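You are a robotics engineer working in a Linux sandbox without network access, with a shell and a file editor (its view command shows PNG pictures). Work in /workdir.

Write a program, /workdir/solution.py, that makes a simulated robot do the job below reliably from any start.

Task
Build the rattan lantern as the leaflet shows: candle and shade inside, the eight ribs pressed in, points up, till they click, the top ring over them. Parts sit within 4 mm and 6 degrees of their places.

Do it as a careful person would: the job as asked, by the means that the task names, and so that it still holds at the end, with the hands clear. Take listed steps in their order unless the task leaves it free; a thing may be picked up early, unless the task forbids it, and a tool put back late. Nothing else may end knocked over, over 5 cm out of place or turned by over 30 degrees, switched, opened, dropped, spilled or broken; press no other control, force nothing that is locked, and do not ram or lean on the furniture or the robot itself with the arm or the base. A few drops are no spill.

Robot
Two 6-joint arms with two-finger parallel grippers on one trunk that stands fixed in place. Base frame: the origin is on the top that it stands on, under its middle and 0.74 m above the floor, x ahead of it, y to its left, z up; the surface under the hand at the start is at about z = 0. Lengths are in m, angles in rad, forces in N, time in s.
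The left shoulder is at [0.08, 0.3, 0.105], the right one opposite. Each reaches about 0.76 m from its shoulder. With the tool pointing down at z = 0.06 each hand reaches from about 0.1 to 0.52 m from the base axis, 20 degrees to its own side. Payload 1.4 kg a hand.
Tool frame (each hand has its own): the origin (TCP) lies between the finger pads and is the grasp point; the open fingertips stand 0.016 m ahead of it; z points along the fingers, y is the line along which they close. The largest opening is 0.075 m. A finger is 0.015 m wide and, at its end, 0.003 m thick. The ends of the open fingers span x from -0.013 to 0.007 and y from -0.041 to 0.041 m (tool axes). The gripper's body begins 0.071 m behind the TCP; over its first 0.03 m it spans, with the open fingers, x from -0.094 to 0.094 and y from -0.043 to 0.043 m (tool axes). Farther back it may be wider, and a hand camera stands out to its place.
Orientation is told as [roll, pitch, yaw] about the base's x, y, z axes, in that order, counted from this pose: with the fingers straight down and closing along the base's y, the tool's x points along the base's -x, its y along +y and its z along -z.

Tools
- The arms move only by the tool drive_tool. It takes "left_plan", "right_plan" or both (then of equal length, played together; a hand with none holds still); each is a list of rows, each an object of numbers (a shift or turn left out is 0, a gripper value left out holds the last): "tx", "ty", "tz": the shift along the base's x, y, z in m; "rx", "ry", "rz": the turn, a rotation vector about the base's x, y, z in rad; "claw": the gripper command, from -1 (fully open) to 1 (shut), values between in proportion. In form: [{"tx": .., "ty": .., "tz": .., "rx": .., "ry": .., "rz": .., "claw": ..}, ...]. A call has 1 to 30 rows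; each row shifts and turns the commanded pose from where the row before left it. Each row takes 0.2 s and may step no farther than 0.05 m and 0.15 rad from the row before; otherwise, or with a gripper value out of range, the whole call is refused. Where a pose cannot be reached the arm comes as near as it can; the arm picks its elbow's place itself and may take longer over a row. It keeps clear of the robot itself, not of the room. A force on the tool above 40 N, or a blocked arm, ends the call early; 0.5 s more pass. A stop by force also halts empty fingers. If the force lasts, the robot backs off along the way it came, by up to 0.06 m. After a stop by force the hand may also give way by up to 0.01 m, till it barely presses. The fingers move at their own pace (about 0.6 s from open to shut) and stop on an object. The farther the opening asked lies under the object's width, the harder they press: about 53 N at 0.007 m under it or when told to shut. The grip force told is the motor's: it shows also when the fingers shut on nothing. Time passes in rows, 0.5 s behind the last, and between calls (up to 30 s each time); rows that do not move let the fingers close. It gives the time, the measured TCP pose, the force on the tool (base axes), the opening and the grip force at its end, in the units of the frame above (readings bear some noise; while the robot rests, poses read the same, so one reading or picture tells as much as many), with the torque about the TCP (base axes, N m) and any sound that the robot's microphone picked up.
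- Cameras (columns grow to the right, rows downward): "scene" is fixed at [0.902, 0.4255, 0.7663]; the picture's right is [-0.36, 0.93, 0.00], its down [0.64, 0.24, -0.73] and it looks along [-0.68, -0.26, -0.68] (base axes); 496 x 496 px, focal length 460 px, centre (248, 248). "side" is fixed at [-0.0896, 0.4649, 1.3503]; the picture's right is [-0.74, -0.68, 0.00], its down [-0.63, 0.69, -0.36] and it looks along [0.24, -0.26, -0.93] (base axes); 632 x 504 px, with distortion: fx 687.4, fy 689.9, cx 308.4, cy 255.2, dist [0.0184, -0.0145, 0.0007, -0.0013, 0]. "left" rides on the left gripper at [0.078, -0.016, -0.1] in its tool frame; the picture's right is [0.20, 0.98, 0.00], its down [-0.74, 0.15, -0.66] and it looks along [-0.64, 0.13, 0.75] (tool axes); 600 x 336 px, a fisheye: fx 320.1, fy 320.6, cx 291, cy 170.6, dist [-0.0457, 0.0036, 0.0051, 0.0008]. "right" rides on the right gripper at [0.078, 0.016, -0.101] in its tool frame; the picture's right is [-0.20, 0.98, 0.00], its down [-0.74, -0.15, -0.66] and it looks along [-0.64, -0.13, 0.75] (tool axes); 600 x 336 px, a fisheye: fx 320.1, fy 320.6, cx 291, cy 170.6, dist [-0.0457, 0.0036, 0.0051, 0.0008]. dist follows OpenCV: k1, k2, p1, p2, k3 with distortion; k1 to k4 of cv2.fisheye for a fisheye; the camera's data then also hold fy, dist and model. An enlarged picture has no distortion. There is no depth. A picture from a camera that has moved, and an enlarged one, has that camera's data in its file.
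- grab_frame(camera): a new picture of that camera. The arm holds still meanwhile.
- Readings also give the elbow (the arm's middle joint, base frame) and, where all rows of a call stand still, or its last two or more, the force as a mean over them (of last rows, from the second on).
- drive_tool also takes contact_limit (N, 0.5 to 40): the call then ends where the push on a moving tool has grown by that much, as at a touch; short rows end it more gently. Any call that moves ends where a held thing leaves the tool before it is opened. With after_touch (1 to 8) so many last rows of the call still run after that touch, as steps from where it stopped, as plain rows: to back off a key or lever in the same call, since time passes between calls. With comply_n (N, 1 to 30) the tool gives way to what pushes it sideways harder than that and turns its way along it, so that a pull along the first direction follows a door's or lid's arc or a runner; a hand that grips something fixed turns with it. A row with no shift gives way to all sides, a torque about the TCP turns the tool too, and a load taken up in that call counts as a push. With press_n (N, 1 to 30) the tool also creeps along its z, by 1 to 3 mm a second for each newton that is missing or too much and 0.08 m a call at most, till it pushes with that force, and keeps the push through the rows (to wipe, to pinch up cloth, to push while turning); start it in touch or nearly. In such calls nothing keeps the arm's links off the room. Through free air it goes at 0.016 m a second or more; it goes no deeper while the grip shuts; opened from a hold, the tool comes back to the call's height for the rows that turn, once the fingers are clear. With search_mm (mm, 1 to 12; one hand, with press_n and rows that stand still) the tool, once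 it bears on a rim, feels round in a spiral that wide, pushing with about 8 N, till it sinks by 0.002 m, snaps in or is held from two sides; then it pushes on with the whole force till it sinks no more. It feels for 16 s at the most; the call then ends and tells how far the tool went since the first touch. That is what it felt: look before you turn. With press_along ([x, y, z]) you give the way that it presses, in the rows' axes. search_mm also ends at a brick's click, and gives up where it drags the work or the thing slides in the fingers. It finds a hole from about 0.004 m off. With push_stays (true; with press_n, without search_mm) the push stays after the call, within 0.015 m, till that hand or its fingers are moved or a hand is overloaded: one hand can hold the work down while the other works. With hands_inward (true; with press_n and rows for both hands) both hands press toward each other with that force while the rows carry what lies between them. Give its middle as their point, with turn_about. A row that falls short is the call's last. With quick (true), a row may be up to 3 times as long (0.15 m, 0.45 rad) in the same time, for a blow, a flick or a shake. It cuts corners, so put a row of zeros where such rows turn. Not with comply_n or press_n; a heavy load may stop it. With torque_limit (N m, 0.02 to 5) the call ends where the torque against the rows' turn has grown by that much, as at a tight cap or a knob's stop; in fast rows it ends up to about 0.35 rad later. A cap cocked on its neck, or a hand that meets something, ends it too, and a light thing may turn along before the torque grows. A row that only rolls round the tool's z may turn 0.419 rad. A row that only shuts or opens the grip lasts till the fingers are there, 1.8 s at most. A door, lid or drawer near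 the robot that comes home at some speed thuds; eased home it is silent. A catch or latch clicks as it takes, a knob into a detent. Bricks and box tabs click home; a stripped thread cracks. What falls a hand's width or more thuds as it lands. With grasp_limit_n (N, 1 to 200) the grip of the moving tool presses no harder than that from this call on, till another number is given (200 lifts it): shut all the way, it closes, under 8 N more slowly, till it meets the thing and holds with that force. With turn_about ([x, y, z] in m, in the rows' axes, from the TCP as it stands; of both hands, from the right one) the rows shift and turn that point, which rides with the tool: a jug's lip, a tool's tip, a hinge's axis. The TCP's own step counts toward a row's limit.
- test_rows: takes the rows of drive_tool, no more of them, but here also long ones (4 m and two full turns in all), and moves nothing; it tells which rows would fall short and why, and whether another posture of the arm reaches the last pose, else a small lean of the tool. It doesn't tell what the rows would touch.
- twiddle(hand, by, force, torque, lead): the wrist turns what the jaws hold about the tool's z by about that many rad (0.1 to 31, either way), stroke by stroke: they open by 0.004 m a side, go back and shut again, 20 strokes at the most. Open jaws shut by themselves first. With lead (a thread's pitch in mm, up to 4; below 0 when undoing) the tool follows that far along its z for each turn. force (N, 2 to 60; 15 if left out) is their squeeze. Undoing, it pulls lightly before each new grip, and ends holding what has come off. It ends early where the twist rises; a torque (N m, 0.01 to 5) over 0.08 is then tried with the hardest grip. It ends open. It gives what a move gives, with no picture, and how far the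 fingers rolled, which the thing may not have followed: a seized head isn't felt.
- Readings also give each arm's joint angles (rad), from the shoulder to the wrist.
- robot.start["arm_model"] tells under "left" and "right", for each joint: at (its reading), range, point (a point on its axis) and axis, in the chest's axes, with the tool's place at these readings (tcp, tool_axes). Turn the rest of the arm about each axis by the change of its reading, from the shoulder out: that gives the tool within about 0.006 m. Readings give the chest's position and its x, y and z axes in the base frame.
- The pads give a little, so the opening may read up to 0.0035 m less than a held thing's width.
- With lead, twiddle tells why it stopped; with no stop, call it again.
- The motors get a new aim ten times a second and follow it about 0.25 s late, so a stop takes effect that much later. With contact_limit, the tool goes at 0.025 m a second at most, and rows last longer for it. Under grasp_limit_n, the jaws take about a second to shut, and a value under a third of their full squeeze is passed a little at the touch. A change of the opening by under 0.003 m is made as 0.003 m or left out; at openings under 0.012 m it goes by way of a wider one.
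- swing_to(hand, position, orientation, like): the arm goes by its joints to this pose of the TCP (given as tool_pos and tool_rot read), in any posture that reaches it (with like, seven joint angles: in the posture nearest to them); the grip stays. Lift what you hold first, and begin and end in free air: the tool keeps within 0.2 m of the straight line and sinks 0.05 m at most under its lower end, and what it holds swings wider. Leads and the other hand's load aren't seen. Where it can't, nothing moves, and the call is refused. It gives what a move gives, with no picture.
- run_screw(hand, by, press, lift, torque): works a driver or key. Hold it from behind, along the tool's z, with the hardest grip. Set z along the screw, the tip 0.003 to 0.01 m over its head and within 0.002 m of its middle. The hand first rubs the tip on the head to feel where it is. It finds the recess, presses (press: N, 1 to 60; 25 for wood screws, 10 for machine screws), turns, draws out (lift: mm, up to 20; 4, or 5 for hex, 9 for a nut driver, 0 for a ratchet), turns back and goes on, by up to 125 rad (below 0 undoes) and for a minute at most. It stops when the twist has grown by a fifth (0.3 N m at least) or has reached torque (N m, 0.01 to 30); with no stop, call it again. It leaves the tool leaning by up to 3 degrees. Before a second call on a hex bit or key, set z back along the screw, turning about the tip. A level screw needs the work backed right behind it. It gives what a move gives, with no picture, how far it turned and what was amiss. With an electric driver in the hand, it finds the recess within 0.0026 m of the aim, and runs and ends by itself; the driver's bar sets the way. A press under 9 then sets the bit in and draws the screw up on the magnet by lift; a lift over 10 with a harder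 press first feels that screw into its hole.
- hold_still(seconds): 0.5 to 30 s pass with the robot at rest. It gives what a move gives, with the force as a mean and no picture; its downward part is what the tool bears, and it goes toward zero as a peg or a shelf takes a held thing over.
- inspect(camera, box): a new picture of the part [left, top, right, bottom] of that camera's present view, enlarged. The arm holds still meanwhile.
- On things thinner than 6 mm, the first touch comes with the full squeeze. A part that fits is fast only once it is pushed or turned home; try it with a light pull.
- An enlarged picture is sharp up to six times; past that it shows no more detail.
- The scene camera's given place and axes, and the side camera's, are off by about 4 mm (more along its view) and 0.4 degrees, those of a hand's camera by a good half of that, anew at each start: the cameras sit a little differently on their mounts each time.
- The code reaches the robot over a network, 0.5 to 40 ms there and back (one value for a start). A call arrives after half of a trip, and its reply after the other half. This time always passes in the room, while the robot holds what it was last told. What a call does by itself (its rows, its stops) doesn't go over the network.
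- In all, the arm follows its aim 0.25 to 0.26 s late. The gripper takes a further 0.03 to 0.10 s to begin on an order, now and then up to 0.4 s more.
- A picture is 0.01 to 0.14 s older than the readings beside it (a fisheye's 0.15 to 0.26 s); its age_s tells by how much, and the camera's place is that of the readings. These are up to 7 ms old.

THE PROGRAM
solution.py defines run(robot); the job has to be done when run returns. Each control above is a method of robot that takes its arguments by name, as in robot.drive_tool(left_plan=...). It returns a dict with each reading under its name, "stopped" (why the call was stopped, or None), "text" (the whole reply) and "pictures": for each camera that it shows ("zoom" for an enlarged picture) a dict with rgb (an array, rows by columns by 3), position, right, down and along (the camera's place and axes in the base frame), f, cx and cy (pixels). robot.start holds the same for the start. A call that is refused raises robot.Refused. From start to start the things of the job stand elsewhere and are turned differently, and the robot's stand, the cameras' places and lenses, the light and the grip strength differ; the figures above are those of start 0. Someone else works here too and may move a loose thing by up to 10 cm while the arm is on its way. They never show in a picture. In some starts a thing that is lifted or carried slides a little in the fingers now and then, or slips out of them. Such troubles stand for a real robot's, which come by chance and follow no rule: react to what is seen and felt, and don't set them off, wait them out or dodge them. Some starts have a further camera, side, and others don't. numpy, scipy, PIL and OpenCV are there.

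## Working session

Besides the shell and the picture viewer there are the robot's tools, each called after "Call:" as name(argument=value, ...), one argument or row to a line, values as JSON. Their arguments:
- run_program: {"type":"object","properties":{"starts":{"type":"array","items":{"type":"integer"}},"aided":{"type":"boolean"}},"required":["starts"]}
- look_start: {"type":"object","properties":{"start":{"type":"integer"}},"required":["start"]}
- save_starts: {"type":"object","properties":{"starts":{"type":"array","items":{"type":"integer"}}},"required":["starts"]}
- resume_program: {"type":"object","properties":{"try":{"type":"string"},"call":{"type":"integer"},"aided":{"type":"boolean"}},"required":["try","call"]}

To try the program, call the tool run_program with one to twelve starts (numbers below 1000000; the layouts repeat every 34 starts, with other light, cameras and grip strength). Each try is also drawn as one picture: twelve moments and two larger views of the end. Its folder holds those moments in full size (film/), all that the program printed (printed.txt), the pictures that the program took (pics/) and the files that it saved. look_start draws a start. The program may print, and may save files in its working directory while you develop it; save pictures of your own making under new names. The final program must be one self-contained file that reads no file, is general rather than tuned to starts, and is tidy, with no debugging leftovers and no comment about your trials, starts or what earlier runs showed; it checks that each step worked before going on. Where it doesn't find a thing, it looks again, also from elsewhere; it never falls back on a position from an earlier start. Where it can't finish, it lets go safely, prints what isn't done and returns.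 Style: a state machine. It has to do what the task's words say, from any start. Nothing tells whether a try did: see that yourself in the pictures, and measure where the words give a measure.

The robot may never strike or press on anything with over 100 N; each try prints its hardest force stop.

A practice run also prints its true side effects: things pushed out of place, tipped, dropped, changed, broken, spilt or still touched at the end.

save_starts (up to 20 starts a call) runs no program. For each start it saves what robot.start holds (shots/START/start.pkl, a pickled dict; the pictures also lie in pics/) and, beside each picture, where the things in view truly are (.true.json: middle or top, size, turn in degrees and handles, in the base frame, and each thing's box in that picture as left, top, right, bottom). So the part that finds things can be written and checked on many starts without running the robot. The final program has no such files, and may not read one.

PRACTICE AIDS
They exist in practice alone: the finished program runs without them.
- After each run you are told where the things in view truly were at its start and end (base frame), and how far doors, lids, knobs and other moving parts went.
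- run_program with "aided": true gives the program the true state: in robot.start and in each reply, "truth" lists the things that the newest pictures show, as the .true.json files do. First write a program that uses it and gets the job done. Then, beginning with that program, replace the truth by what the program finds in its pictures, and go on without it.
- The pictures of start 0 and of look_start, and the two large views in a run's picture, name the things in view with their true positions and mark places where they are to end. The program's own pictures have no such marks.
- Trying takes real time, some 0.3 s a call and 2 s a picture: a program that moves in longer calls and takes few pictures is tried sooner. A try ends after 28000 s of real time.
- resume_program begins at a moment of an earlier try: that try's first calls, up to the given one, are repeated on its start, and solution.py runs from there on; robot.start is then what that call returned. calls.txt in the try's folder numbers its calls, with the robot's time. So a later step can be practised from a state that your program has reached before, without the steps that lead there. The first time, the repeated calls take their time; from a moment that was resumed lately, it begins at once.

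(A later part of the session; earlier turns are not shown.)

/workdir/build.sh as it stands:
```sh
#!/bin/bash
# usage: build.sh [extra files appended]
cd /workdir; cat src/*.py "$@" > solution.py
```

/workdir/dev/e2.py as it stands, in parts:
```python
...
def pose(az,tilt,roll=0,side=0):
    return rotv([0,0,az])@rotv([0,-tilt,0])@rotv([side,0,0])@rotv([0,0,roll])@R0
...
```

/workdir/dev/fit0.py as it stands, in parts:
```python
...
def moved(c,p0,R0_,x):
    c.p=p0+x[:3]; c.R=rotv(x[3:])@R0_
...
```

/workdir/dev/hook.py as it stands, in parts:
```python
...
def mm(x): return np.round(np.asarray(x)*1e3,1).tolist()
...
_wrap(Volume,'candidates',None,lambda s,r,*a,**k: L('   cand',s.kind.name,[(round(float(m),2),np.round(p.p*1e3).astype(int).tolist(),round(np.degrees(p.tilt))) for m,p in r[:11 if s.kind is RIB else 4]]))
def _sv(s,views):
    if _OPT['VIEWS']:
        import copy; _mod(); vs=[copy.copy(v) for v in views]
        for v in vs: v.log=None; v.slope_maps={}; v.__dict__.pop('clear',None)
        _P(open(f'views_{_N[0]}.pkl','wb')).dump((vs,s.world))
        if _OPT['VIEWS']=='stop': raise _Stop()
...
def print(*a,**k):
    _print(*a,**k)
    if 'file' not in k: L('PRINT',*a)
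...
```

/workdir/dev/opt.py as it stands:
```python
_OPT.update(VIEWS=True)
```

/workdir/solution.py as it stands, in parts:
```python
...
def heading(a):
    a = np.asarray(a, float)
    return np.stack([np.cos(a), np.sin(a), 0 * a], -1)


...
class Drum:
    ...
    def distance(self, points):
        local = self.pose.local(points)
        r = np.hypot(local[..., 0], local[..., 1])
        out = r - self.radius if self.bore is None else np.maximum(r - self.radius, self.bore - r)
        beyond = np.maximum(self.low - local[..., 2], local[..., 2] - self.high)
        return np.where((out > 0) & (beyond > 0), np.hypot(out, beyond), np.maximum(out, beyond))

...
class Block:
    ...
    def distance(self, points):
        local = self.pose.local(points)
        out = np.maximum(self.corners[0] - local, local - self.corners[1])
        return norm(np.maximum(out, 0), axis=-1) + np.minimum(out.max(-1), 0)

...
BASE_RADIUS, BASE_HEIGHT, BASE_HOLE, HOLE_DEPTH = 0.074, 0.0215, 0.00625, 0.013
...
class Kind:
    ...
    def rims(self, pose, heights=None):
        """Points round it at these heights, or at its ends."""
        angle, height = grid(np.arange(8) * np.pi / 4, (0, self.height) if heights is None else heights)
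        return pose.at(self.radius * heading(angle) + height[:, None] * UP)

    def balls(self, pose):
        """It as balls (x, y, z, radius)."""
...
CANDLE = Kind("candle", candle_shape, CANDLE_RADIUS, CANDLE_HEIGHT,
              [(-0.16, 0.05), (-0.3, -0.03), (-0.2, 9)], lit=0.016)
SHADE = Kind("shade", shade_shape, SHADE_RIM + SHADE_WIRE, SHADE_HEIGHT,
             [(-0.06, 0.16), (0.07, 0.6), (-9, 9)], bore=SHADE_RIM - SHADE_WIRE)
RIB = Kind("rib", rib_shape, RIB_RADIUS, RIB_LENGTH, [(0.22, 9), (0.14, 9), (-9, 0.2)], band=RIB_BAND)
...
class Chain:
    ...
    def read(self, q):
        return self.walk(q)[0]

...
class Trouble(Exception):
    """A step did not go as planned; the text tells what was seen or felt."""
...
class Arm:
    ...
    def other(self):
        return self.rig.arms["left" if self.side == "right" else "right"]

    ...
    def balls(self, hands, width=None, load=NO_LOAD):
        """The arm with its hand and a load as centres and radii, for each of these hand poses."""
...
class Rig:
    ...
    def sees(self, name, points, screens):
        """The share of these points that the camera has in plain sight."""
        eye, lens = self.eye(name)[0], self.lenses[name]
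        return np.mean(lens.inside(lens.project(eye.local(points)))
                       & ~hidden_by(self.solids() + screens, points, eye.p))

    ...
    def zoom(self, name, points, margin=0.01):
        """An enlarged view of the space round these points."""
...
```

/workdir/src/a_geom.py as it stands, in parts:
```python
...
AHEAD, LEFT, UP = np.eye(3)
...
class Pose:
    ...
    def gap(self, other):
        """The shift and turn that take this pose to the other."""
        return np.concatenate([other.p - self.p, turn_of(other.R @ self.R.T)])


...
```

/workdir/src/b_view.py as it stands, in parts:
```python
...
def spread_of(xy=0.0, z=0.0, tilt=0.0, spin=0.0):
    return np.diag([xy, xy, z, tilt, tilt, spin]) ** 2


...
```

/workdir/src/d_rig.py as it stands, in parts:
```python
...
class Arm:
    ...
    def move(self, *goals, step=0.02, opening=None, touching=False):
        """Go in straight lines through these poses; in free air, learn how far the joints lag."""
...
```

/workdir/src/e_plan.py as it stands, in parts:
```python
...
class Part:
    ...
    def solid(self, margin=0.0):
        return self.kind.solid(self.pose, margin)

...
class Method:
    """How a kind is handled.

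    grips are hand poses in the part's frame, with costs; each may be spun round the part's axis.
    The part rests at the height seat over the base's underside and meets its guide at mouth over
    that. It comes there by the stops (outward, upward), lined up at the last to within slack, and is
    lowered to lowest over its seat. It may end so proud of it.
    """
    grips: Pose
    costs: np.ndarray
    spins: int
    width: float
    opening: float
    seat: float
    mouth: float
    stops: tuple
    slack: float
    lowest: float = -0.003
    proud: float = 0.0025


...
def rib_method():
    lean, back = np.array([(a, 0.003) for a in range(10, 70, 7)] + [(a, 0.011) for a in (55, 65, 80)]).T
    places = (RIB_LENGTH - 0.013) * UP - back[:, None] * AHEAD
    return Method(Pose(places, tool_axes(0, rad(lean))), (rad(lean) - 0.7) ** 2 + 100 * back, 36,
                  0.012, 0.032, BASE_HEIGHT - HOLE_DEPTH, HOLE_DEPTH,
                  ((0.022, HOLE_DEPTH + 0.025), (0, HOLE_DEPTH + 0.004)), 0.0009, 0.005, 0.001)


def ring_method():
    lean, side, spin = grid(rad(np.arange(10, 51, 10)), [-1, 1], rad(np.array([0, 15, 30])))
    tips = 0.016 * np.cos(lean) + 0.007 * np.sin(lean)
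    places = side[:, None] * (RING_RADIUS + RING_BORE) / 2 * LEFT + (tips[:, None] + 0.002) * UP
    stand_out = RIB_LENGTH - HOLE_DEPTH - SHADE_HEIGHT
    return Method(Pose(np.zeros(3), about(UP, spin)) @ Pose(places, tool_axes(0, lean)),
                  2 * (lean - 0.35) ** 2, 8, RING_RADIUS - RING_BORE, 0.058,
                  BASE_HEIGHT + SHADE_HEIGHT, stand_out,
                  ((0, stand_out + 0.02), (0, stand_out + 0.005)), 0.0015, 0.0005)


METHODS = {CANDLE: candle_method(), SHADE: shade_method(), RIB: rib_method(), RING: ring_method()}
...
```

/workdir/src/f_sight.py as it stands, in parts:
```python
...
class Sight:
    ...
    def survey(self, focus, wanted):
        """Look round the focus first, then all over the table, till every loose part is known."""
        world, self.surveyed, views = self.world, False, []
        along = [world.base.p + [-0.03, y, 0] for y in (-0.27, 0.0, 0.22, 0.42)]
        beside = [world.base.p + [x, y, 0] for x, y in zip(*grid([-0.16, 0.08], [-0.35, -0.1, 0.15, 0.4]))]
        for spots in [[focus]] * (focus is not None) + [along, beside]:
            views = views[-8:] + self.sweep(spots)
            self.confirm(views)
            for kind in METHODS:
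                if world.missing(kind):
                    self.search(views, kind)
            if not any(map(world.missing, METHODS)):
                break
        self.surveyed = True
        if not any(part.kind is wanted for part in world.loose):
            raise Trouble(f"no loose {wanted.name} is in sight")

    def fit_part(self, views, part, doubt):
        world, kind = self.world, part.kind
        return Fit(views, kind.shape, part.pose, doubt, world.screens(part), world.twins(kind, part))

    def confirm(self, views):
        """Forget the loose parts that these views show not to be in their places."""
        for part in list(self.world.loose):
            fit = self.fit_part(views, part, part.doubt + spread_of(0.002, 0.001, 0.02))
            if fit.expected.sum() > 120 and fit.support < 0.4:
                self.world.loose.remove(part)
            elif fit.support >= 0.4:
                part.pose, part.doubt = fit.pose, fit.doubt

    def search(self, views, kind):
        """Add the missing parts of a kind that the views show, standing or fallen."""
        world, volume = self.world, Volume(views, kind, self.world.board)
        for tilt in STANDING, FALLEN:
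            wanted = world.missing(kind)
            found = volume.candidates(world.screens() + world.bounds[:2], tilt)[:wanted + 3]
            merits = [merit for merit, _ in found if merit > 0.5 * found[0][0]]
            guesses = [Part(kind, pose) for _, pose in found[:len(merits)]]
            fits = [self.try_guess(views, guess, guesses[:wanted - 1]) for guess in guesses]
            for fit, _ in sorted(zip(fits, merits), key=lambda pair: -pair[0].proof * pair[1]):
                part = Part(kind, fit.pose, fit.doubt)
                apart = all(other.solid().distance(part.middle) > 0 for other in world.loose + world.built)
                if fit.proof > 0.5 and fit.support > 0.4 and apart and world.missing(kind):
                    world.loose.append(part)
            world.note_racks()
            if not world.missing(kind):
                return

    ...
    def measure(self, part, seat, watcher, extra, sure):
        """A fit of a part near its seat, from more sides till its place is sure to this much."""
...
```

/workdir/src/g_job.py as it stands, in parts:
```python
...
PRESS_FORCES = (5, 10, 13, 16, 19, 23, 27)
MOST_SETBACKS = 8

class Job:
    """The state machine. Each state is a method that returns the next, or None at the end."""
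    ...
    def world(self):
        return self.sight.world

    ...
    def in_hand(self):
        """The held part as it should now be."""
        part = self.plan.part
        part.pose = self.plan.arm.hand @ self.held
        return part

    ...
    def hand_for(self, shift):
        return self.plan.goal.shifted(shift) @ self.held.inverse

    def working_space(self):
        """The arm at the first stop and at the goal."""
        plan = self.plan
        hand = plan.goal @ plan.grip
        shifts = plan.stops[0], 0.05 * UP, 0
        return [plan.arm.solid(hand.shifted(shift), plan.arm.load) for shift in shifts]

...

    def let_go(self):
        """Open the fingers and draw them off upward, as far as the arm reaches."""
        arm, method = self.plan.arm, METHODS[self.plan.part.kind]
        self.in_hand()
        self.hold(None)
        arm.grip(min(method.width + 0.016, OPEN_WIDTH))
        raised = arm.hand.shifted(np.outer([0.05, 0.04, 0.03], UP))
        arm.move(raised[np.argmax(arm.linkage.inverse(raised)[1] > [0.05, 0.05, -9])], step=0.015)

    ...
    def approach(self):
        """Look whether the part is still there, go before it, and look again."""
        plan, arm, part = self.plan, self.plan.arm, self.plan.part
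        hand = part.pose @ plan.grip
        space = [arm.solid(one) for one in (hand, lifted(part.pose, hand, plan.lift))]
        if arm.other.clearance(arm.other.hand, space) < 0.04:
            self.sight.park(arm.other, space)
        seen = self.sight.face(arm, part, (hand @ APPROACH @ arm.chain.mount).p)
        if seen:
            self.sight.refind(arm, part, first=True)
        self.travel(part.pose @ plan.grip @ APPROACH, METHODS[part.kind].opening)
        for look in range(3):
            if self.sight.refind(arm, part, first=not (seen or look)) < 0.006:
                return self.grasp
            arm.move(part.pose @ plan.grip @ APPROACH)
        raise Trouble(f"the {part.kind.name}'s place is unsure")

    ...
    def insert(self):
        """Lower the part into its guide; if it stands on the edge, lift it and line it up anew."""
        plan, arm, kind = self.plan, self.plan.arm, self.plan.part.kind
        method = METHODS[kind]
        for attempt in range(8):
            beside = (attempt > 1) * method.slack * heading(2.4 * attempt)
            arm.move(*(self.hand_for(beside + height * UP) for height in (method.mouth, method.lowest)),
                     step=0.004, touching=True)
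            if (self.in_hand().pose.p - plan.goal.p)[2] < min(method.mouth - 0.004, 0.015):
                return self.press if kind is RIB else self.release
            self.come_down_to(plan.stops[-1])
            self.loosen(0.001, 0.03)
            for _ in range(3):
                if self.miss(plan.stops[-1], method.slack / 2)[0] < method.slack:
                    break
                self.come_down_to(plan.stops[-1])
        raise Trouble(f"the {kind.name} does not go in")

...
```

```bash
cd /workdir && cat > dev/x.py <<'E'
def _ins(self):
    plan,arm=self.plan,self.plan.arm
    for h in (31,26,22,18,14,10,6,3,0.5):
        r=arm.move(self.hand_for(h*1e-3*UP),step=0.004,touching=True)
        part=self.in_hand(); kin=part.pose; part.doubt=spread_of(.001,.001,.01,.01)
        fit=self.sight.measure(part,plan.seat,arm.other,self.working_space(),.002)
        g=plan.goal.gap(fit.pose); k=plan.goal.gap(kin)
        print(h,r.get('heard'),r[arm.side+'_force'],'kin',mm(k),'seen',mm(g))
    self.let_go(); print(self.rig.clicks)
_ins.__name__='insert'; Job.insert=_ins
E
echo "_OPT.update(RESUME='/workdir/runs/019_start46/st_577_insert.pkl')" > dev/opt.py; ./build.sh dev/hook.py dev/x.py
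```

```text
(no output)
```

Call:
resume_program(
  try="019_start46",
  call=577,
)

```text
start 46: the program ran to its end; ended at 896 s after 47 calls; force stops 0; side effects: none; picture: runs/020_start46/film.png
truly, at the start (base frame, m): battery candle middle [0.159, -0.01, 0.038], turned 82.0 degrees; woven shade middle [0.21, 0.191, 0.062], turned -20.0 degrees; top ring middle [0.365, 0.117, 0.017], turned -97.0 degrees; cane rib middle [0.285, -0.34, 0.084], turned -90.0 degrees; cane rib middle [0.285, -0.395, 0.084], turned -90.0 degrees; cane rib middle [0.285, -0.45, 0.084], turned -90.0 degrees; cane rib middle [0.285, -0.505, 0.084], turned -90.0 degrees; cane rib middle [0.37, -0.34, 0.084], turned -90.0 degrees; cane rib middle [0.37, -0.395, 0.084], turned -90.0 degrees; cane rib middle [0.37, -0.45, 0.084], turned -90.0 degrees; cane rib middle [0.37, -0.505, 0.084], turned -90.0 degrees; teal work t-shirt middle [0.466, 0.398, 0.046], its own corners (two of the hem, then the upper outer ends) [[0.509, 0.497, 0.002], [0.49, 0.465, 0.002], [0.426, 0.495, 0.031], [0.44, 0.494, 0.004]], the middle of its top edge [0.445, 0.34, 0.079], 12% lying open; lantern work board middle [0.34, -0.15, 0.018], turned -90.0 degrees; lantern base middle [0.32, -0.15, 0.024], turned -90.0 degrees
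truly, at the end (base frame, m): battery candle middle [0.321, -0.151, 0.069], turned 97.0 degrees; woven shade middle [0.32, -0.15, 0.084], turned -48.0 degrees; top ring middle [0.321, -0.15, 0.144], turned -90.0 degrees; cane rib middle [0.28, -0.11, 0.092], turned -72.0 degrees; cane rib middle [0.28, -0.191, 0.092], turned -12.0 degrees; cane rib middle [0.263, -0.151, 0.092], turned -79.0 degrees; cane rib middle [0.321, -0.208, 0.092], turned -52.0 degrees; cane rib middle [0.377, -0.151, 0.092], turned -80.0 degrees; cane rib middle [0.361, -0.11, 0.092], turned -39.0 degrees; cane rib middle [0.32, -0.094, 0.092], turned 16.0 degrees; cane rib middle [0.361, -0.191, 0.092], turned -100.0 degrees; lantern base middle [0.32, -0.151, 0.024], turned -90.0 degrees; lantern work board middle [0.34, -0.15, 0.018], turned -90.0 degrees; leaflet middle [0.619, -0.185, 0.133], turned -88.0 degrees
31 None [0.3, 0.3, -0.8] kin [0.5, 0.7, 30.3, -4.4, 1.2, -1.6] seen [0.7, 0.7, 30.8, -5.9, 3.6, 0.1]
26 None [1.1, 0.1, -0.3] kin [0.1, 0.8, 26.0, -4.9, 1.9, -1.6] seen [0.5, 0.5, 26.2, -6.5, 3.9, -0.3]
22 None [2.0, 0.3, 0.2] kin [1.0, 0.0, 20.7, -5.5, 2.7, -3.6] seen [1.0, 0.4, 20.6, -5.8, 5.7, -0.3]
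18 None [1.0, 0.7, -0.2] kin [0.5, 0.3, 16.3, -5.5, 2.7, -1.7] seen [0.8, 0.3, 16.4, -5.5, 4.1, -1.4]
14 None [1.4, -0.3, 0.5] kin [0.2, 0.2, 12.2, -5.5, 2.6, -1.7] seen [0.3, 0.3, 12.5, -5.4, 3.1, -0.7]
10 None [1.2, 1.0, -1.2] kin [0.6, 0.4, 9.3, -5.5, 2.6, -1.7] seen [0.6, 0.4, 9.4, -5.0, 2.7, 0.5]
6 None [0.9, -0.2, -0.3] kin [0.6, 0.6, 4.7, -5.5, 2.6, -1.7] seen [0.8, 0.4, 4.7, -5.8, 2.6, -1.5]
3 None [1.5, 0.1, 0.0] kin [0.3, 1.3, 2.2, -5.5, 2.5, 0.3] seen [0.8, 0.5, 2.2, -4.7, 4.0, -1.4]
0.5 None [-0.5, -1.2, 0.5] kin [0.7, 0.8, 0.2, -4.3, 0.9, -0.7] seen [1.0, 0.7, 0.5, -3.6, 1.9, -2.3]
8
467 s, 624 calls
```

```bash
cd /workdir && python3 - <<'E'
def sub(f,a,b):
    s=open(f).read(); assert s.count(a)==1,(f,a,s.count(a))
    open(f,'w').write(s.replace(a,b))
f='src/e_plan.py'
sub(f,'''lined up at the last to within slack, and is
    lowered to lowest over its seat. It may end so proud of it.
''','''lined up at the last to within slack, and is
    lowered by the stages, which are heights over its seat. It may end so proud of it.
''')
sub(f,'    lowest: float = -0.003\n','    stages: tuple = (0.009, -0.003)\n')
sub(f,'''0.0009, 0.005, 0.001)''','''0.001,
                  (HOLE_DEPTH + 0.0015, 0.005), 0.001)''')
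sub(f,'''0.0015, 0.0005)''','''0.0012,
                  (0.031, 0.025, 0.019, 0.013, 0.007, 0.0005))''')
f='src/g_job.py'
s=open(f).read(); i=s.index('        plan, arm, kind = self.plan, self.plan.arm, self.plan.part.kind\n        method'); j=s.index('                return self.press if kind')
s=s[:i]+'''        plan, kind = self.plan, self.plan.part.kind
        method = METHODS[kind]
        for attempt in range(8):
            if self.descend((attempt > 1) * 0.8 * method.slack * heading(2.4 * attempt)):
'''+s[j:]
open(f,'w').write(s)
sub(f,'''    def let_go(self):''','''    def descend(self, beside):
        """Lower the held part stage by stage, mending the aim anew where it pushes a rib out of its
        click; tell whether it got down."""
        plan = self.plan
        for height in METHODS[plan.part.kind].stages:
            for _ in range(3):
                plan.arm.move(self.hand_for(beside + height * UP), step=0.004, touching=height < 0.006)
                if (self.in_hand().pose.p - plan.goal.p)[2] > max(height, 0) + 0.004:
                    return False
                if self.rig.clicks >= self.clicks:
                    break
        return True

    def let_go(self):''')
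sub(f,'''        for look in range(3):
''','''        self.sight.glance(part)
        for look in range(3):
''')
sub(f,'MOST_SETBACKS = 8','MOST_SETBACKS = 11')
f='src/f_sight.py'
sub(f,'self.confirm(views)\n','self.confirm(views, world.loose)\n')
s=open(f).read(); i=s.index('    def confirm('); j=s.index('    def search(')
s=s[:i]+'''    def confirm(self, views, parts):
        """Forget those of the loose parts that these views show not to be in their places."""
        for part in list(parts):
            fit = self.fit_part(views, part, part.doubt + spread_of(0.002, 0.001, 0.02))
            if fit.support >= 0.4:
                part.pose, part.doubt = fit.pose, fit.doubt
            elif fit.expected.sum() > (120 if part.kind is RIB else 70):
                self.world.loose.remove(part)

    def glance(self, but):
        """See with the fixed cameras that the bulky parts which the arms pass by have not been moved."""
        bulky = [part for part in self.world.loose if part.kind in (CANDLE, SHADE) and part is not but]
        if bulky:
            points = np.vstack([part.kind.rims(part.pose) for part in bulky])
            names = [name for name in self.rig.fixed if self.rig.sees(name, points, []) > 0.5]
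            self.confirm([self.rig.zoom(name, points, 0.03) for name in names], bulky if names else [])
        for part in set(bulky) - set(self.world.loose):
            raise Trouble(f"the {part.kind.name} has been moved")

'''+s[j:]
open(f,'w').write(s)
sub(f,'''                apart = all(other.solid().distance(part.middle) > 0 for other in world.loose + world.built)
''','''                body = kind.balls(fit.pose)[:, :3]
                apart = all(np.median(other.solid().distance(body)) > 0 for other in world.loose + world.built)
''')
f='dev/hook.py'
sub(f,"def _sv(s,views):\n    if _OPT['VIEWS']:","def _sv(s,views,parts):\n    if _OPT['VIEWS'] and len(views)>2:")
E
echo "_OPT.update(VIEWS=True)" > dev/opt.py; ./build.sh dev/hook.py; python3 -m pyflakes solution.py 2>/dev/null | head
```

```text
(no output)
```

Call:
run_program(
  starts=[42,53,62,63,37,52,64,34,36,38],
)

```text
start 42: the program ran to its end; ended at 206 s after 81 calls; force stops 0; side effects: none; picture: runs/021_start42/film.png
truly, at the start (base frame, m): battery candle middle [0.133, 0.441, 0.022], turned 89.0 degrees; woven shade middle [0.31, 0.485, 0.062], turned -90.0 degrees; top ring middle [0.368, 0.326, 0.017], turned 171.0 degrees; cane rib middle [0.285, -0.04, 0.084], turned -90.0 degrees; cane rib middle [0.285, -0.095, 0.084], turned -90.0 degrees; cane rib middle [0.285, -0.15, 0.084], turned -90.0 degrees; cane rib middle [0.285, -0.205, 0.084], turned -90.0 degrees; cane rib middle [0.37, -0.04, 0.084], turned -90.0 degrees; cane rib middle [0.37, -0.095, 0.084], turned -90.0 degrees; cane rib middle [0.37, -0.15, 0.084], turned -90.0 degrees; cane rib middle [0.37, -0.205, 0.084], turned -90.0 degrees; lantern base middle [0.32, 0.15, 0.024],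 turned -90.0 degrees; lantern work board middle [0.34, 0.15, 0.018], turned -90.0 degrees; leaflet middle [0.613, 0.094, 0.133], turned -92.0 degrees; teal work t-shirt middle [0.466, 0.698, 0.046], its own corners (two of the hem, then the upper outer ends) [[0.509, 0.797, 0.002], [0.49, 0.765, 0.002], [0.426, 0.795, 0.031], [0.44, 0.794, 0.004]], the middle of its top edge [0.445, 0.64, 0.079], 12% lying open
truly, at the end (base frame, m): battery candle middle [0.133, 0.441, 0.022], turned 89.0 degrees; woven shade middle [0.31, 0.485, 0.062], turned -90.0 degrees; top ring middle [0.368, 0.326, 0.017], turned 171.0 degrees; cane rib middle [0.285, -0.04, 0.084], turned -90.0 degrees; cane rib middle [0.285, -0.095, 0.084], turned -90.0 degrees; cane rib middle [0.285, -0.15, 0.084], turned -90.0 degrees; cane rib middle [0.285, -0.205, 0.084], turned -90.0 degrees; cane rib middle [0.37, -0.04, 0.084], turned -90.0 degrees; cane rib middle [0.37, -0.095, 0.084], turned -90.0 degrees; cane rib middle [0.37, -0.15, 0.084], turned -90.0 degrees; cane rib middle [0.37, -0.205, 0.084], turned -90.0 degrees; lantern base middle [0.32, 0.15, 0.024], turned -90.0 degrees; lantern work board middle [0.34, 0.15, 0.018], turned -90.0 degrees; teal work t-shirt middle [0.466, 0.698, 0.046], its own corners (two of the hem, then the upper outer ends) [[0.509, 0.797, 0.002], [0.49, 0.765, 0.002], [0.426, 0.795, 0.031], [0.44, 0.794, 0.004]], the middle of its top edge [0.445, 0.64, 0.079], 12% lying open
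grasp: the left arm stopped: out of reach
recover: a pose is out of the left arm's reach
recover: a pose is out of the left arm's reach
recover: a pose is out of the left arm's reach
recover: a pose is out of the left arm's reach
recover: a pose is out of the left arm's reach
recover: a pose is out of the left arm's reach
recover: a pose is out of the left arm's reach
recover: a pose is out of the left arm's reach
recover: a pose is out of the left arm's reach
recover: a pose is out of the left arm's reach
recover: a pose is out of the left arm's reach
Not done: candle, shade, rib, rib, rib, rib, rib, rib, rib, rib, ring
235 s, 81 calls

start 53: the program ran to its end; ended at 740 s after 543 calls; force stops 0; side effects: none; picture: runs/021_start53/film.png
truly, at the start (base frame, m): battery candle middle [0.238, 0.347, 0.047], turned -76.0 degrees; woven shade middle [0.244, 0.466, 0.062], turned 71.0 degrees; top ring middle [0.395, 0.295, 0.017], turned -90.0 degrees; cane rib middle [0.285, -0.09, 0.084], turned -90.0 degrees; cane rib middle [0.285, -0.145, 0.084], turned -90.0 degrees; cane rib middle [0.285, -0.2, 0.084], turned -90.0 degrees; cane rib middle [0.281, -0.261, 0.084], turned -87.0 degrees; cane rib middle [0.37, -0.09, 0.084], turned -90.0 degrees; cane rib middle [0.37, -0.145, 0.084], turned -90.0 degrees; cane rib middle [0.37, -0.2, 0.084], turned -90.0 degrees; cane rib middle [0.37, -0.255, 0.084], turned -90.0 degrees; lantern base middle [0.32, 0.1, 0.024], turned -90.0 degrees; lantern work board middle [0.34, 0.1, 0.018], turned -90.0 degrees; leaflet middle [0.604, 0.084, 0.133], turned -92.0 degrees; teal work t-shirt middle [0.466, 0.648, 0.046], its own corners (two of the hem, then the upper outer ends) [[0.509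, 0.747, 0.002], [0.49, 0.715, 0.002], [0.426, 0.745, 0.031], [0.44, 0.744, 0.004]], the middle of its top edge [0.445, 0.59, 0.079], 12% lying open
truly, at the end (base frame, m): battery candle middle [0.323, 0.1, 0.069], turned -166.0 degrees; woven shade middle [0.323, 0.101, 0.084], turned -21.0 degrees; top ring middle [0.323, 0.1, 0.144], turned -135.0 degrees; cane rib middle [0.379, 0.099, 0.092], turned -31.0 degrees; cane rib middle [0.282, 0.14, 0.092], turned -71.0 degrees; cane rib middle [0.362, 0.059, 0.092], turned -74.0 degrees; cane rib middle [0.281, 0.06, 0.092], turned -17.0 degrees; cane rib middle [0.362, 0.14, 0.092], turned -71.0 degrees; cane rib middle [0.322, 0.157, 0.092], turned -17.0 degrees; cane rib middle [0.321, 0.043, 0.092], turned -91.0 degrees; cane rib middle [0.265, 0.1, 0.092], turned -89.0 degrees; teal work t-shirt middle [0.466, 0.648, 0.046], its own corners (two of the hem, then the upper outer ends) [[0.509, 0.747, 0.002], [0.49, 0.715, 0.002], [0.426, 0.745, 0.031], [0.44, 0.744, 0.004]], the middle of its top edge [0.445, 0.59, 0.079], 12% lying open; lantern base middle [0.322, 0.1, 0.024], turned -90.0 degrees
The lantern is built.
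708 s, 543 calls

start 62: the program ran to its end; ended at 762 s after 457 calls; force stops 0; side effects: none; picture: runs/021_start62/film.png
truly, at the start (base frame, m): battery candle middle [0.204, 0.154, 0.047], turned 160.0 degrees; woven shade middle [0.253, 0.371, 0.062], turned -105.0 degrees; top ring middle [0.395, 0.244, 0.017], turned -90.0 degrees; cane rib middle [0.285, -0.14, 0.084], turned -90.0 degrees; cane rib middle [0.285, -0.195, 0.084], turned -90.0 degrees; cane rib middle [0.279, -0.257, 0.083], turned -34.0 degrees; cane rib middle [0.292, -0.312, 0.083], turned -103.0 degrees; cane rib middle [0.37, -0.14, 0.084], turned -90.0 degrees; cane rib middle [0.37, -0.195, 0.084], turned -90.0 degrees; cane rib middle [0.37, -0.25, 0.084], turned -90.0 degrees; cane rib middle [0.37, -0.305, 0.084], turned -90.0 degrees; lantern base middle [0.32, 0.05, 0.024], turned -90.0 degrees; leaflet middle [0.629, 0.1, 0.133], turned -90.0 degrees; lantern work board middle [0.34, 0.05, 0.018], turned -90.0 degrees; teal work t-shirt middle [0.466, 0.598, 0.046], its own corners (two of the hem, then the upper outer ends) [[0.509, 0.697, 0.002], [0.49, 0.665, 0.002], [0.426, 0.695, 0.031], [0.44, 0.694, 0.004]], the middle of its top edge [0.445, 0.54, 0.079], 12% lying open
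truly, at the end (base frame, m): battery candle middle [0.323, 0.05, 0.069], turned 146.0 degrees; woven shade middle [0.322, 0.051, 0.084], turned 178.0 degrees; top ring middle [0.322, 0.049, 0.144], turned -135.0 degrees; cane rib middle [0.322, -0.007, 0.092], turned -121.0 degrees; cane rib middle [0.282, 0.09, 0.092], turned -55.0 degrees; cane rib middle [0.362, 0.009, 0.092], turned -5.0 degrees; cane rib middle [0.282, 0.01, 0.092], turned -34.0 degrees; cane rib middle [0.379, 0.05, 0.092], turned -36.0 degrees; cane rib middle [0.322, 0.107, 0.092], turned -20.0 degrees; cane rib middle [0.362, 0.09, 0.092], turned -50.0 degrees; cane rib middle [0.265, 0.05, 0.092], turned -81.0 degrees; teal work t-shirt middle [0.466, 0.598, 0.046], its own corners (two of the hem, then the upper outer ends) [[0.509, 0.697, 0.002], [0.49, 0.665, 0.002], [0.426, 0.695, 0.031], [0.44, 0.694, 0.004]], the middle of its top edge [0.445, 0.54, 0.079], 12% lying open
The lantern is built.
671 s, 457 calls

start 63: the program ran to its end; ended at 721 s after 450 calls; force stops 0; side effects: none; picture: runs/021_start63/film.png
truly, at the start (base frame, m): battery candle middle [0.165, 0.227, 0.042], turned -140.0 degrees; woven shade middle [0.207, 0.362, 0.062], turned -121.0 degrees; top ring middle [0.394, 0.29, 0.017], turned -178.0 degrees; cane rib middle [0.285, -0.14, 0.084], turned -90.0 degrees; cane rib middle [0.285, -0.195, 0.084], turned -90.0 degrees; cane rib middle [0.279, -0.257, 0.083], turned -34.0 degrees; cane rib middle [0.292, -0.312, 0.083], turned -103.0 degrees; cane rib middle [0.37, -0.14, 0.084], turned -90.0 degrees; cane rib middle [0.37, -0.195, 0.084], turned -90.0 degrees; cane rib middle [0.37, -0.25, 0.084], turned -90.0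 degrees; cane rib middle [0.37, -0.305, 0.084], turned -90.0 degrees; lantern base middle [0.32, 0.05, 0.024], turned -90.0 degrees; teal work t-shirt middle [0.466, 0.598, 0.046], its own corners (two of the hem, then the upper outer ends) [[0.509, 0.697, 0.002], [0.49, 0.665, 0.002], [0.426, 0.695, 0.031], [0.44, 0.694, 0.004]], the middle of its top edge [0.445, 0.54, 0.079], 12% lying open; lantern work board middle [0.34, 0.05, 0.018], turned -90.0 degrees; leaflet middle [0.603, -0.007, 0.133], turned -92.0 degrees
truly, at the end (base frame, m): battery candle middle [0.321, 0.051, 0.069], turned 160.0 degrees; woven shade middle [0.32, 0.051, 0.084], turned 145.0 degrees; top ring middle [0.321, 0.05, 0.144], turned 135.0 degrees; cane rib middle [0.377, 0.05, 0.092], turned -30.0 degrees; cane rib middle [0.361, 0.01, 0.092], turned -72.0 degrees; cane rib middle [0.28, 0.009, 0.092], turned 37.0 degrees; cane rib middle [0.263, 0.05, 0.092], turned -73.0 degrees; cane rib middle [0.321, -0.007, 0.092], turned -127.0 degrees; cane rib middle [0.28, 0.09, 0.092], turned -9.0 degrees; cane rib middle [0.32, 0.107, 0.092], turned -10.0 degrees; cane rib middle [0.361, 0.09, 0.092], turned -50.0 degrees; teal work t-shirt middle [0.466, 0.598, 0.046], its own corners (two of the hem, then the upper outer ends) [[0.509, 0.697, 0.002], [0.49, 0.665, 0.002], [0.426, 0.695, 0.031], [0.44, 0.694, 0.004]], the middle of its top edge [0.445, 0.54, 0.079], 12% lying open
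The lantern is built.
668 s, 450 calls

start 37: the program did not end by itself; ended at 135 s after 63 calls; force stops 0; side effects: none; picture: runs/021_start37/film.png
truly, at the start (base frame, m): battery candle middle [0.262, 0.383, 0.047], turned 55.0 degrees; woven shade middle [0.28, 0.586, 0.058], turned 90.0 degrees; top ring middle [0.395, 0.345, 0.017], turned -90.0 degrees; cane rib middle [0.285, -0.04, 0.084], turned -90.0 degrees; cane rib middle [0.285, -0.095, 0.084], turned -90.0 degrees; cane rib middle [0.285, -0.15, 0.084], turned -90.0 degrees; cane rib middle [0.285, -0.205, 0.084], turned -90.0 degrees; cane rib middle [0.37, -0.04, 0.084], turned -90.0 degrees; cane rib middle [0.37, -0.095, 0.084], turned -90.0 degrees; cane rib middle [0.37, -0.15, 0.084], turned -90.0 degrees; cane rib middle [0.37, -0.205, 0.084], turned -90.0 degrees; lantern base middle [0.32, 0.15, 0.024], turned -90.0 degrees; lantern work board middle [0.34, 0.15, 0.018], turned -90.0 degrees; leaflet middle [0.599, 0.068, 0.133], turned -90.0 degrees; teal work t-shirt middle [0.466, 0.698, 0.046], its own corners (two of the hem, then the upper outer ends) [[0.509, 0.797, 0.002], [0.49, 0.765, 0.002], [0.426, 0.795, 0.031], [0.44, 0.794, 0.004]], the middle of its top edge [0.445, 0.64, 0.079], 12% lying open
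truly, at the end (base frame, m): battery candle middle [0.262, 0.383, 0.047], turned 55.0 degrees; woven shade middle [0.28, 0.586, 0.058], turned 90.0 degrees; top ring middle [0.395, 0.345, 0.017], turned -90.0 degrees; cane rib middle [0.285, -0.04, 0.084], turned -90.0 degrees; cane rib middle [0.285, -0.095, 0.084], turned -90.0 degrees; cane rib middle [0.285, -0.15, 0.084], turned -90.0 degrees; cane rib middle [0.285, -0.205, 0.084], turned -90.0 degrees; cane rib middle [0.37, -0.04, 0.084], turned -90.0 degrees; cane rib middle [0.37, -0.095, 0.084], turned -90.0 degrees; cane rib middle [0.37, -0.15, 0.084], turned -90.0 degrees; cane rib middle [0.37, -0.205, 0.084], turned -90.0 degrees; lantern base middle [0.32, 0.15, 0.024], turned -90.0 degrees; lantern work board middle [0.34, 0.15, 0.018], turned -90.0 degrees; leaflet middle [0.599, 0.068, 0.133], turned -90.0 degrees

start 52: the program ran to its end; ended at 691 s after 445 calls; force stops 0; side effects: none; picture: runs/021_start52/film.png
truly, at the start (base frame, m): battery candle middle [0.161, 0.235, 0.038], turned 81.0 degrees; woven shade middle [0.267, 0.58, 0.059], turned -143.0 degrees; top ring middle [0.395, 0.345, 0.017], turned -90.0 degrees; cane rib middle [0.285, -0.04, 0.084], turned -90.0 degrees; cane rib middle [0.285, -0.095, 0.084], turned -90.0 degrees; cane rib middle [0.285, -0.15, 0.084], turned -90.0 degrees; cane rib middle [0.285, -0.205, 0.084], turned -90.0 degrees; cane rib middle [0.37, -0.04, 0.084], turned -90.0 degrees; cane rib middle [0.37, -0.095, 0.084], turned -90.0 degrees; cane rib middle [0.37, -0.15, 0.084], turned -90.0 degrees; cane rib middle [0.37, -0.205, 0.084], turned -90.0 degrees; lantern base middle [0.32, 0.15, 0.024],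 turned -90.0 degrees; lantern work board middle [0.34, 0.15, 0.018], turned -90.0 degrees; leaflet middle [0.62, 0.138, 0.133], turned -94.0 degrees; teal work t-shirt middle [0.466, 0.698, 0.046], its own corners (two of the hem, then the upper outer ends) [[0.509, 0.797, 0.002], [0.49, 0.765, 0.002], [0.426, 0.795, 0.031], [0.44, 0.794, 0.004]], the middle of its top edge [0.445, 0.64, 0.079], 12% lying open
truly, at the end (base frame, m): battery candle middle [0.323, 0.15, 0.069], turned 22.0 degrees; woven shade middle [0.323, 0.15, 0.084], turned 141.0 degrees; top ring middle [0.322, 0.15, 0.144], turned -135.0 degrees; cane rib middle [0.379, 0.151, 0.092], turned -30.0 degrees; cane rib middle [0.363, 0.11, 0.092], turned -70.0 degrees; cane rib middle [0.265, 0.15, 0.092], turned -29.0 degrees; cane rib middle [0.322, 0.093, 0.092], turned 1.0 degrees; cane rib middle [0.282, 0.109, 0.092], turned -88.0 degrees; cane rib middle [0.281, 0.19, 0.092], turned -31.0 degrees; cane rib middle [0.362, 0.191, 0.092], turned -56.0 degrees; cane rib middle [0.321, 0.207, 0.092], turned -15.0 degrees; lantern base middle [0.322, 0.15, 0.024], turned -89.0 degrees; lantern work board middle [0.34, 0.15, 0.018], turned -90.0 degrees; teal work t-shirt middle [0.466, 0.698, 0.046], its own corners (two of the hem, then the upper outer ends) [[0.509, 0.797, 0.002], [0.49, 0.765, 0.002], [0.426, 0.795, 0.031], [0.44, 0.794, 0.004]], the middle of its top edge [0.445, 0.64, 0.079], 12% lying open
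The lantern is built.
657 s, 445 calls

start 64: the program ran to its end; ended at 750 s after 480 calls; force stops 0; side effects: none; picture: runs/021_start64/film.png
truly, at the start (base frame, m): battery candle middle [0.202, 0.362, 0.047], turned 70.0 degrees; woven shade middle [0.254, 0.573, 0.06], turned 3.0 degrees; top ring middle [0.386, 0.346, 0.017], turned -90.0 degrees; cane rib middle [0.285, -0.04, 0.084], turned -90.0 degrees; cane rib middle [0.285, -0.095, 0.084], turned -90.0 degrees; cane rib middle [0.285, -0.15, 0.084], turned -90.0 degrees; cane rib middle [0.285, -0.205, 0.084], turned -90.0 degrees; cane rib middle [0.37, -0.04, 0.084], turned -90.0 degrees; cane rib middle [0.37, -0.095, 0.084], turned -90.0 degrees; cane rib middle [0.37, -0.15, 0.084], turned -90.0 degrees; cane rib middle [0.37, -0.205, 0.084], turned -90.0 degrees; lantern base middle [0.32, 0.15, 0.024], turned -90.0 degrees; lantern work board middle [0.34, 0.15, 0.018], turned -90.0 degrees; leaflet middle [0.603, 0.093, 0.133], turned -92.0 degrees; teal work t-shirt middle [0.466, 0.698, 0.046], its own corners (two of the hem, then the upper outer ends) [[0.509, 0.797, 0.002], [0.49, 0.765, 0.002], [0.426, 0.795, 0.031], [0.44, 0.794, 0.004]], the middle of its top edge [0.445, 0.64, 0.079], 12% lying open
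truly, at the end (base frame, m): battery candle middle [0.321, 0.149, 0.069], turned -19.0 degrees; woven shade middle [0.322, 0.149, 0.084], turned -70.0 degrees; top ring middle [0.32, 0.148, 0.144], turned -89.0 degrees; cane rib middle [0.377, 0.15, 0.092], turned -29.0 degrees; cane rib middle [0.361, 0.109, 0.092], turned -71.0 degrees; cane rib middle [0.263, 0.148, 0.092], turned -30.0 degrees; cane rib middle [0.321, 0.092, 0.092], turned -66.0 degrees; cane rib middle [0.279, 0.188, 0.092], turned -32.0 degrees; cane rib middle [0.359, 0.19, 0.092], turned -70.0 degrees; cane rib middle [0.319, 0.206, 0.092], turned -15.0 degrees; cane rib middle [0.28, 0.108, 0.092], turned -67.0 degrees; lantern base middle [0.32, 0.149, 0.024], turned -89.0 degrees; lantern work board middle [0.34, 0.15, 0.018], turned -90.0 degrees; teal work t-shirt middle [0.466, 0.698, 0.046], its own corners (two of the hem, then the upper outer ends) [[0.509, 0.797, 0.002], [0.49, 0.765, 0.002], [0.426, 0.795, 0.031], [0.44, 0.794, 0.004]], the middle of its top edge [0.445, 0.64, 0.079], 12% lying open
approach: the ring is not where it was seen
grasp: the left arm stopped: stopped in row 9 (left hand): the held thing left the tool; the commanded pose is now the measured one
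The lantern is built.
672 s, 480 calls

start 34: the program did not end by itself; ended at 148 s after 62 calls; force stops 0; side effects: none; picture: runs/021_start34/film.png
truly, at the start (base frame, m): battery candle middle [0.251, 0.382, 0.047], turned -117.0 degrees; woven shade middle [0.229, 0.511, 0.062], turned 80.0 degrees; top ring middle [0.395, 0.345, 0.017], turned -90.0 degrees; cane rib middle [0.285, -0.04, 0.084], turned -90.0 degrees; cane rib middle [0.285, -0.095, 0.084], turned -90.0 degrees; cane rib middle [0.285, -0.15, 0.084], turned -90.0 degrees; cane rib middle [0.285, -0.205, 0.084], turned -90.0 degrees; cane rib middle [0.37, -0.04, 0.084], turned -90.0 degrees; cane rib middle [0.37, -0.095, 0.084], turned -90.0 degrees; cane rib middle [0.37, -0.15, 0.084], turned -90.0 degrees; cane rib middle [0.37, -0.205, 0.084], turned -90.0 degrees; lantern base middle [0.32, 0.15, 0.024], turned -90.0 degrees; lantern work board middle [0.34, 0.15, 0.018], turned -90.0 degrees; leaflet middle [0.626, 0.228, 0.133], turned -88.0 degrees; teal work t-shirt middle [0.466, 0.698, 0.046], its own corners (two of the hem, then the upper outer ends) [[0.509, 0.797, 0.002], [0.49, 0.765, 0.002], [0.426, 0.795, 0.031], [0.44, 0.794, 0.004]], the middle of its top edge [0.445, 0.64, 0.079], 12% lying open; tape gun board middle [0.275, -0.05, -0.216], turned -90.0 degrees
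truly, at the end (base frame, m): battery candle middle [0.251, 0.382, 0.047], turned -117.0 degrees; woven shade middle [0.229, 0.511, 0.062], turned 80.0 degrees; top ring middle [0.395, 0.345, 0.017], turned -90.0 degrees; cane rib middle [0.285, -0.04, 0.084], turned -90.0 degrees; cane rib middle [0.285, -0.095, 0.084], turned -90.0 degrees; cane rib middle [0.285, -0.15, 0.084], turned -90.0 degrees; cane rib middle [0.285, -0.205, 0.084], turned -90.0 degrees; cane rib middle [0.37, -0.04, 0.084], turned -90.0 degrees; cane rib middle [0.37, -0.095, 0.084], turned -90.0 degrees; cane rib middle [0.37, -0.15, 0.084], turned -90.0 degrees; cane rib middle [0.37, -0.205, 0.084], turned -90.0 degrees; lantern base middle [0.32, 0.15, 0.024], turned -90.0 degrees; lantern work board middle [0.34, 0.15, 0.018], turned -90.0 degrees; teal work t-shirt middle [0.466, 0.698, 0.046], its own corners (two of the hem, then the upper outer ends) [[0.509, 0.797, 0.002], [0.49, 0.765, 0.002], [0.426, 0.795, 0.031], [0.44, 0.794, 0.004]], the middle of its top edge [0.445, 0.64, 0.079], 12% lying open

start 36: the program ran to its end; ended at 810 s after 509 calls; force stops 0; side effects: none; picture: runs/021_start36/film.png
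truly, at the start (base frame, m): battery candle middle [0.202, 0.429, 0.047], turned 134.0 degrees; woven shade middle [0.31, 0.485, 0.062], turned -90.0 degrees; top ring middle [0.395, 0.345, 0.017], turned -90.0 degrees; cane rib middle [0.285, -0.04, 0.084], turned -90.0 degrees; cane rib middle [0.285, -0.095, 0.084], turned -90.0 degrees; cane rib middle [0.285, -0.15, 0.084], turned -90.0 degrees; cane rib middle [0.285, -0.205, 0.084], turned -90.0 degrees; cane rib middle [0.37, -0.04, 0.084], turned -90.0 degrees; cane rib middle [0.37, -0.095, 0.084], turned -90.0 degrees; cane rib middle [0.37, -0.15, 0.084], turned -90.0 degrees; cane rib middle [0.37, -0.205, 0.084], turned -90.0 degrees; lantern base middle [0.32, 0.15, 0.024], turned -90.0 degrees; lantern work board middle [0.34, 0.15, 0.018], turned -90.0 degrees; leaflet middle [0.631, 0.22, 0.133], turned -91.0 degrees; teal work t-shirt middle [0.466, 0.698, 0.046], its own corners (two of the hem, then the upper outer ends) [[0.509, 0.797, 0.002], [0.49, 0.765, 0.002], [0.426, 0.795, 0.031], [0.44, 0.794, 0.004]], the middle of its top edge [0.445, 0.64, 0.079], 12% lying open
truly, at the end (base frame, m): battery candle middle [0.321, 0.151, 0.069], turned 105.0 degrees; woven shade middle [0.323, 0.151, 0.084], turned -164.0 degrees; top ring middle [0.322, 0.151, 0.144], turned 135.0 degrees; cane rib middle [0.378, 0.15, 0.092], turned -33.0 degrees; cane rib middle [0.362, 0.11, 0.092], turned -71.0 degrees; cane rib middle [0.264, 0.151, 0.092], turned -10.0 degrees; cane rib middle [0.321, 0.093, 0.092], turned 1.0 degrees; cane rib middle [0.281, 0.11, 0.092], turned -71.0 degrees; cane rib middle [0.281, 0.191, 0.092], turned -22.0 degrees; cane rib middle [0.322, 0.207, 0.092], turned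 -16.0 degrees; cane rib middle [0.362, 0.191, 0.092], turned -51.0 degrees; lantern base middle [0.321, 0.15, 0.024], turned -90.0 degrees; lantern work board middle [0.34, 0.15, 0.018], turned -90.0 degrees; teal work t-shirt middle [0.466, 0.698, 0.046], its own corners (two of the hem, then the upper outer ends) [[0.509, 0.797, 0.002], [0.49, 0.765, 0.002], [0.426, 0.795, 0.031], [0.44, 0.794, 0.004]], the middle of its top edge [0.445, 0.64, 0.079], 12% lying open
align: the ring in the hand is not made out
align: the ring in the hand is not made out
align: the ring in the hand is not made out
The ring is laid down, to be taken anew.
approach: the ring is not where it was seen
The lantern is built.
729 s, 509 calls

start 38: the program did not end by itself; ended at 152 s after 86 calls; force stops 0; side effects: none; picture: runs/021_start38/film.png
truly, at the start (base frame, m): battery candle middle [0.223, 0.351, 0.047], turned 127.0 degrees; woven shade middle [0.23, 0.499, 0.062], turned 135.0 degrees; top ring middle [0.395, 0.345, 0.017], turned -90.0 degrees; cane rib middle [0.285, -0.04, 0.084], turned -90.0 degrees; cane rib middle [0.285, -0.095, 0.084], turned -90.0 degrees; cane rib middle [0.285, -0.15, 0.084], turned -90.0 degrees; cane rib middle [0.285, -0.205, 0.084], turned -90.0 degrees; cane rib middle [0.37, -0.04, 0.084], turned -90.0 degrees; cane rib middle [0.37, -0.095, 0.084], turned -90.0 degrees; cane rib middle [0.37, -0.15, 0.084], turned -90.0 degrees; cane rib middle [0.37, -0.205, 0.084], turned -90.0 degrees; lantern base middle [0.32, 0.15, 0.024], turned -90.0 degrees; leaflet middle [0.626, 0.242, 0.133], turned -86.0 degrees; lantern work board middle [0.34, 0.15, 0.018], turned -90.0 degrees; teal work t-shirt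 middle [0.466, 0.698, 0.046], its own corners (two of the hem, then the upper outer ends) [[0.509, 0.797, 0.002], [0.49, 0.765, 0.002], [0.426, 0.795, 0.031], [0.44, 0.794, 0.004]], the middle of its top edge [0.445, 0.64, 0.079], 12% lying open
truly, at the end (base frame, m): battery candle middle [0.223, 0.351, 0.047], turned 127.0 degrees; woven shade middle [0.23, 0.499, 0.062], turned 135.0 degrees; top ring middle [0.395, 0.345, 0.017], turned -90.0 degrees; cane rib middle [0.285, -0.04, 0.084], turned -90.0 degrees; cane rib middle [0.285, -0.095, 0.084], turned -90.0 degrees; cane rib middle [0.285, -0.15, 0.084], turned -90.0 degrees; cane rib middle [0.285, -0.205, 0.084], turned -90.0 degrees; cane rib middle [0.37, -0.04, 0.084], turned -90.0 degrees; cane rib middle [0.37, -0.095, 0.084], turned -90.0 degrees; cane rib middle [0.37, -0.15, 0.084], turned -90.0 degrees; cane rib middle [0.37, -0.205, 0.084], turned -90.0 degrees; lantern base middle [0.32, 0.15, 0.024], turned -90.0 degrees; lantern work board middle [0.34, 0.15, 0.018], turned -90.0 degrees; teal work t-shirt middle [0.466, 0.698, 0.046], its own corners (two of the hem, then the upper outer ends) [[0.509, 0.797, 0.002], [0.49, 0.765, 0.002], [0.426, 0.795, 0.031], [0.44, 0.794, 0.004]], the middle of its top edge [0.445, 0.64, 0.079], 12% lying open; leaflet middle [0.626, 0.242, 0.133], turned -86.0 degrees
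```

```bash
cd /workdir; dmesg 2>/dev/null | grep -i -E "oom|killed" | tail -5 | cut -c1-220; free -m; cat /sys/fs/cgroup/memory.max /sys/fs/cgroup/memory.peak /sys/fs/cgroup/memory.events 2>/dev/null; for n in 37 34 38; do echo == $n; tail -2 runs/021_start$n/log.txt | cut -c1-160; cat runs/021_start$n/printed.txt | tail -3; done; ls -la --time-style=full-iso runs/021*/log.txt | awk '{print $7,$9}'; ps aux --sort=-rss | head -5 | cut -c1-160
```

```text
               total        used        free      shared  buff/cache   available
Mem:            3984         346        3234          13         632        3638
Swap:              0           0           0
== 37
[ 113 c63]    f18 shade 0.14 le2/17 le15/125 le8/125 le13/121 le12/124 le12/125 ri20/126 sc19/123 si32/127 at [236.3, 577.1, -2.6] d [7.3, -8.1, -3.2] tilt [-1.
[ 120 c63]    f19 shade 0.15 le8/28 le15/126 le8/125 le1/52 le3/118 le24/125 le24/124 ri38/122 sc8/123 si21/94 at [259.8, 528.1, 20.4] d [1.9, 7.4, 14.8] tilt [
== 34
[ 140 c62]    f17 shade 0.13 le9/95 le15/106 le10/111 le16/112 le14/40 le11/114 le5/15 le0/20 ri12/94 ri6/97 sc11/78 si19/120 at [296.3, 163.0, -11.1] d [-2.2, 
[ 145 c62]    f18 shade 0.27 le0/8 le8/71 le14/105 le23/98 le17/121 le92/124 le43/123 ri2/3 ri16/116 sc21/122 si5/17 at [223.7, 479.4, 13.8] d [-4.3, 9.4, -7.5]
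== 38
[ 135 c86]    f43 candle 0.19 le18/74 le10/74 at [-4.8, -601.3, 21.5] d [-0.5, 2.7, -13.9] tilt [15.8, -8.0] sd [3.1, 4.7, 3.1, 45.4]
[ 136 c86]    f44 candle 0.20 le17/75 le8/51 at [-9.0, -637.4, 16.3] d [-0.2, 3.2, -9.5] tilt [16.1, -4.3] sd [3.2, 4.8, 3.2, 42.3]
18:56:34.621897560 runs/021_start34/log.txt
19:06:06.841915253 runs/021_start36/log.txt
18:55:57.513896413 runs/021_start37/log.txt
18:56:25.521897279 runs/021_start38/log.txt
18:57:53.061899986 runs/021_start42/log.txt
19:04:53.672938016 runs/021_start52/log.txt
19:06:08.787390865 runs/021_start53/log.txt
19:05:30.386087490 runs/021_start62/log.txt
19:05:18.324383345 runs/021_start63/log.txt
19:05:23.329913907 runs/021_start64/log.txt
USER       PID %CPU %MEM    VSZ   RSS TTY      STAT START   TIME COMMAND
root         1  0.5  0.3  65600 13564 ?        S<Ll 16:35   0:51 /process_api --firecracker-init --addr 0.0.0.0:2024 --max-ws-buffer-size 32768 --block-local-co
agent     4744  0.0  0.1   7112  4232 ?        R    19:06   0:00 ps aux --sort=-rss
agent     4746  0.0  0.0   7696  3404 ?        S    19:06   0:00 cut -c1-160
```

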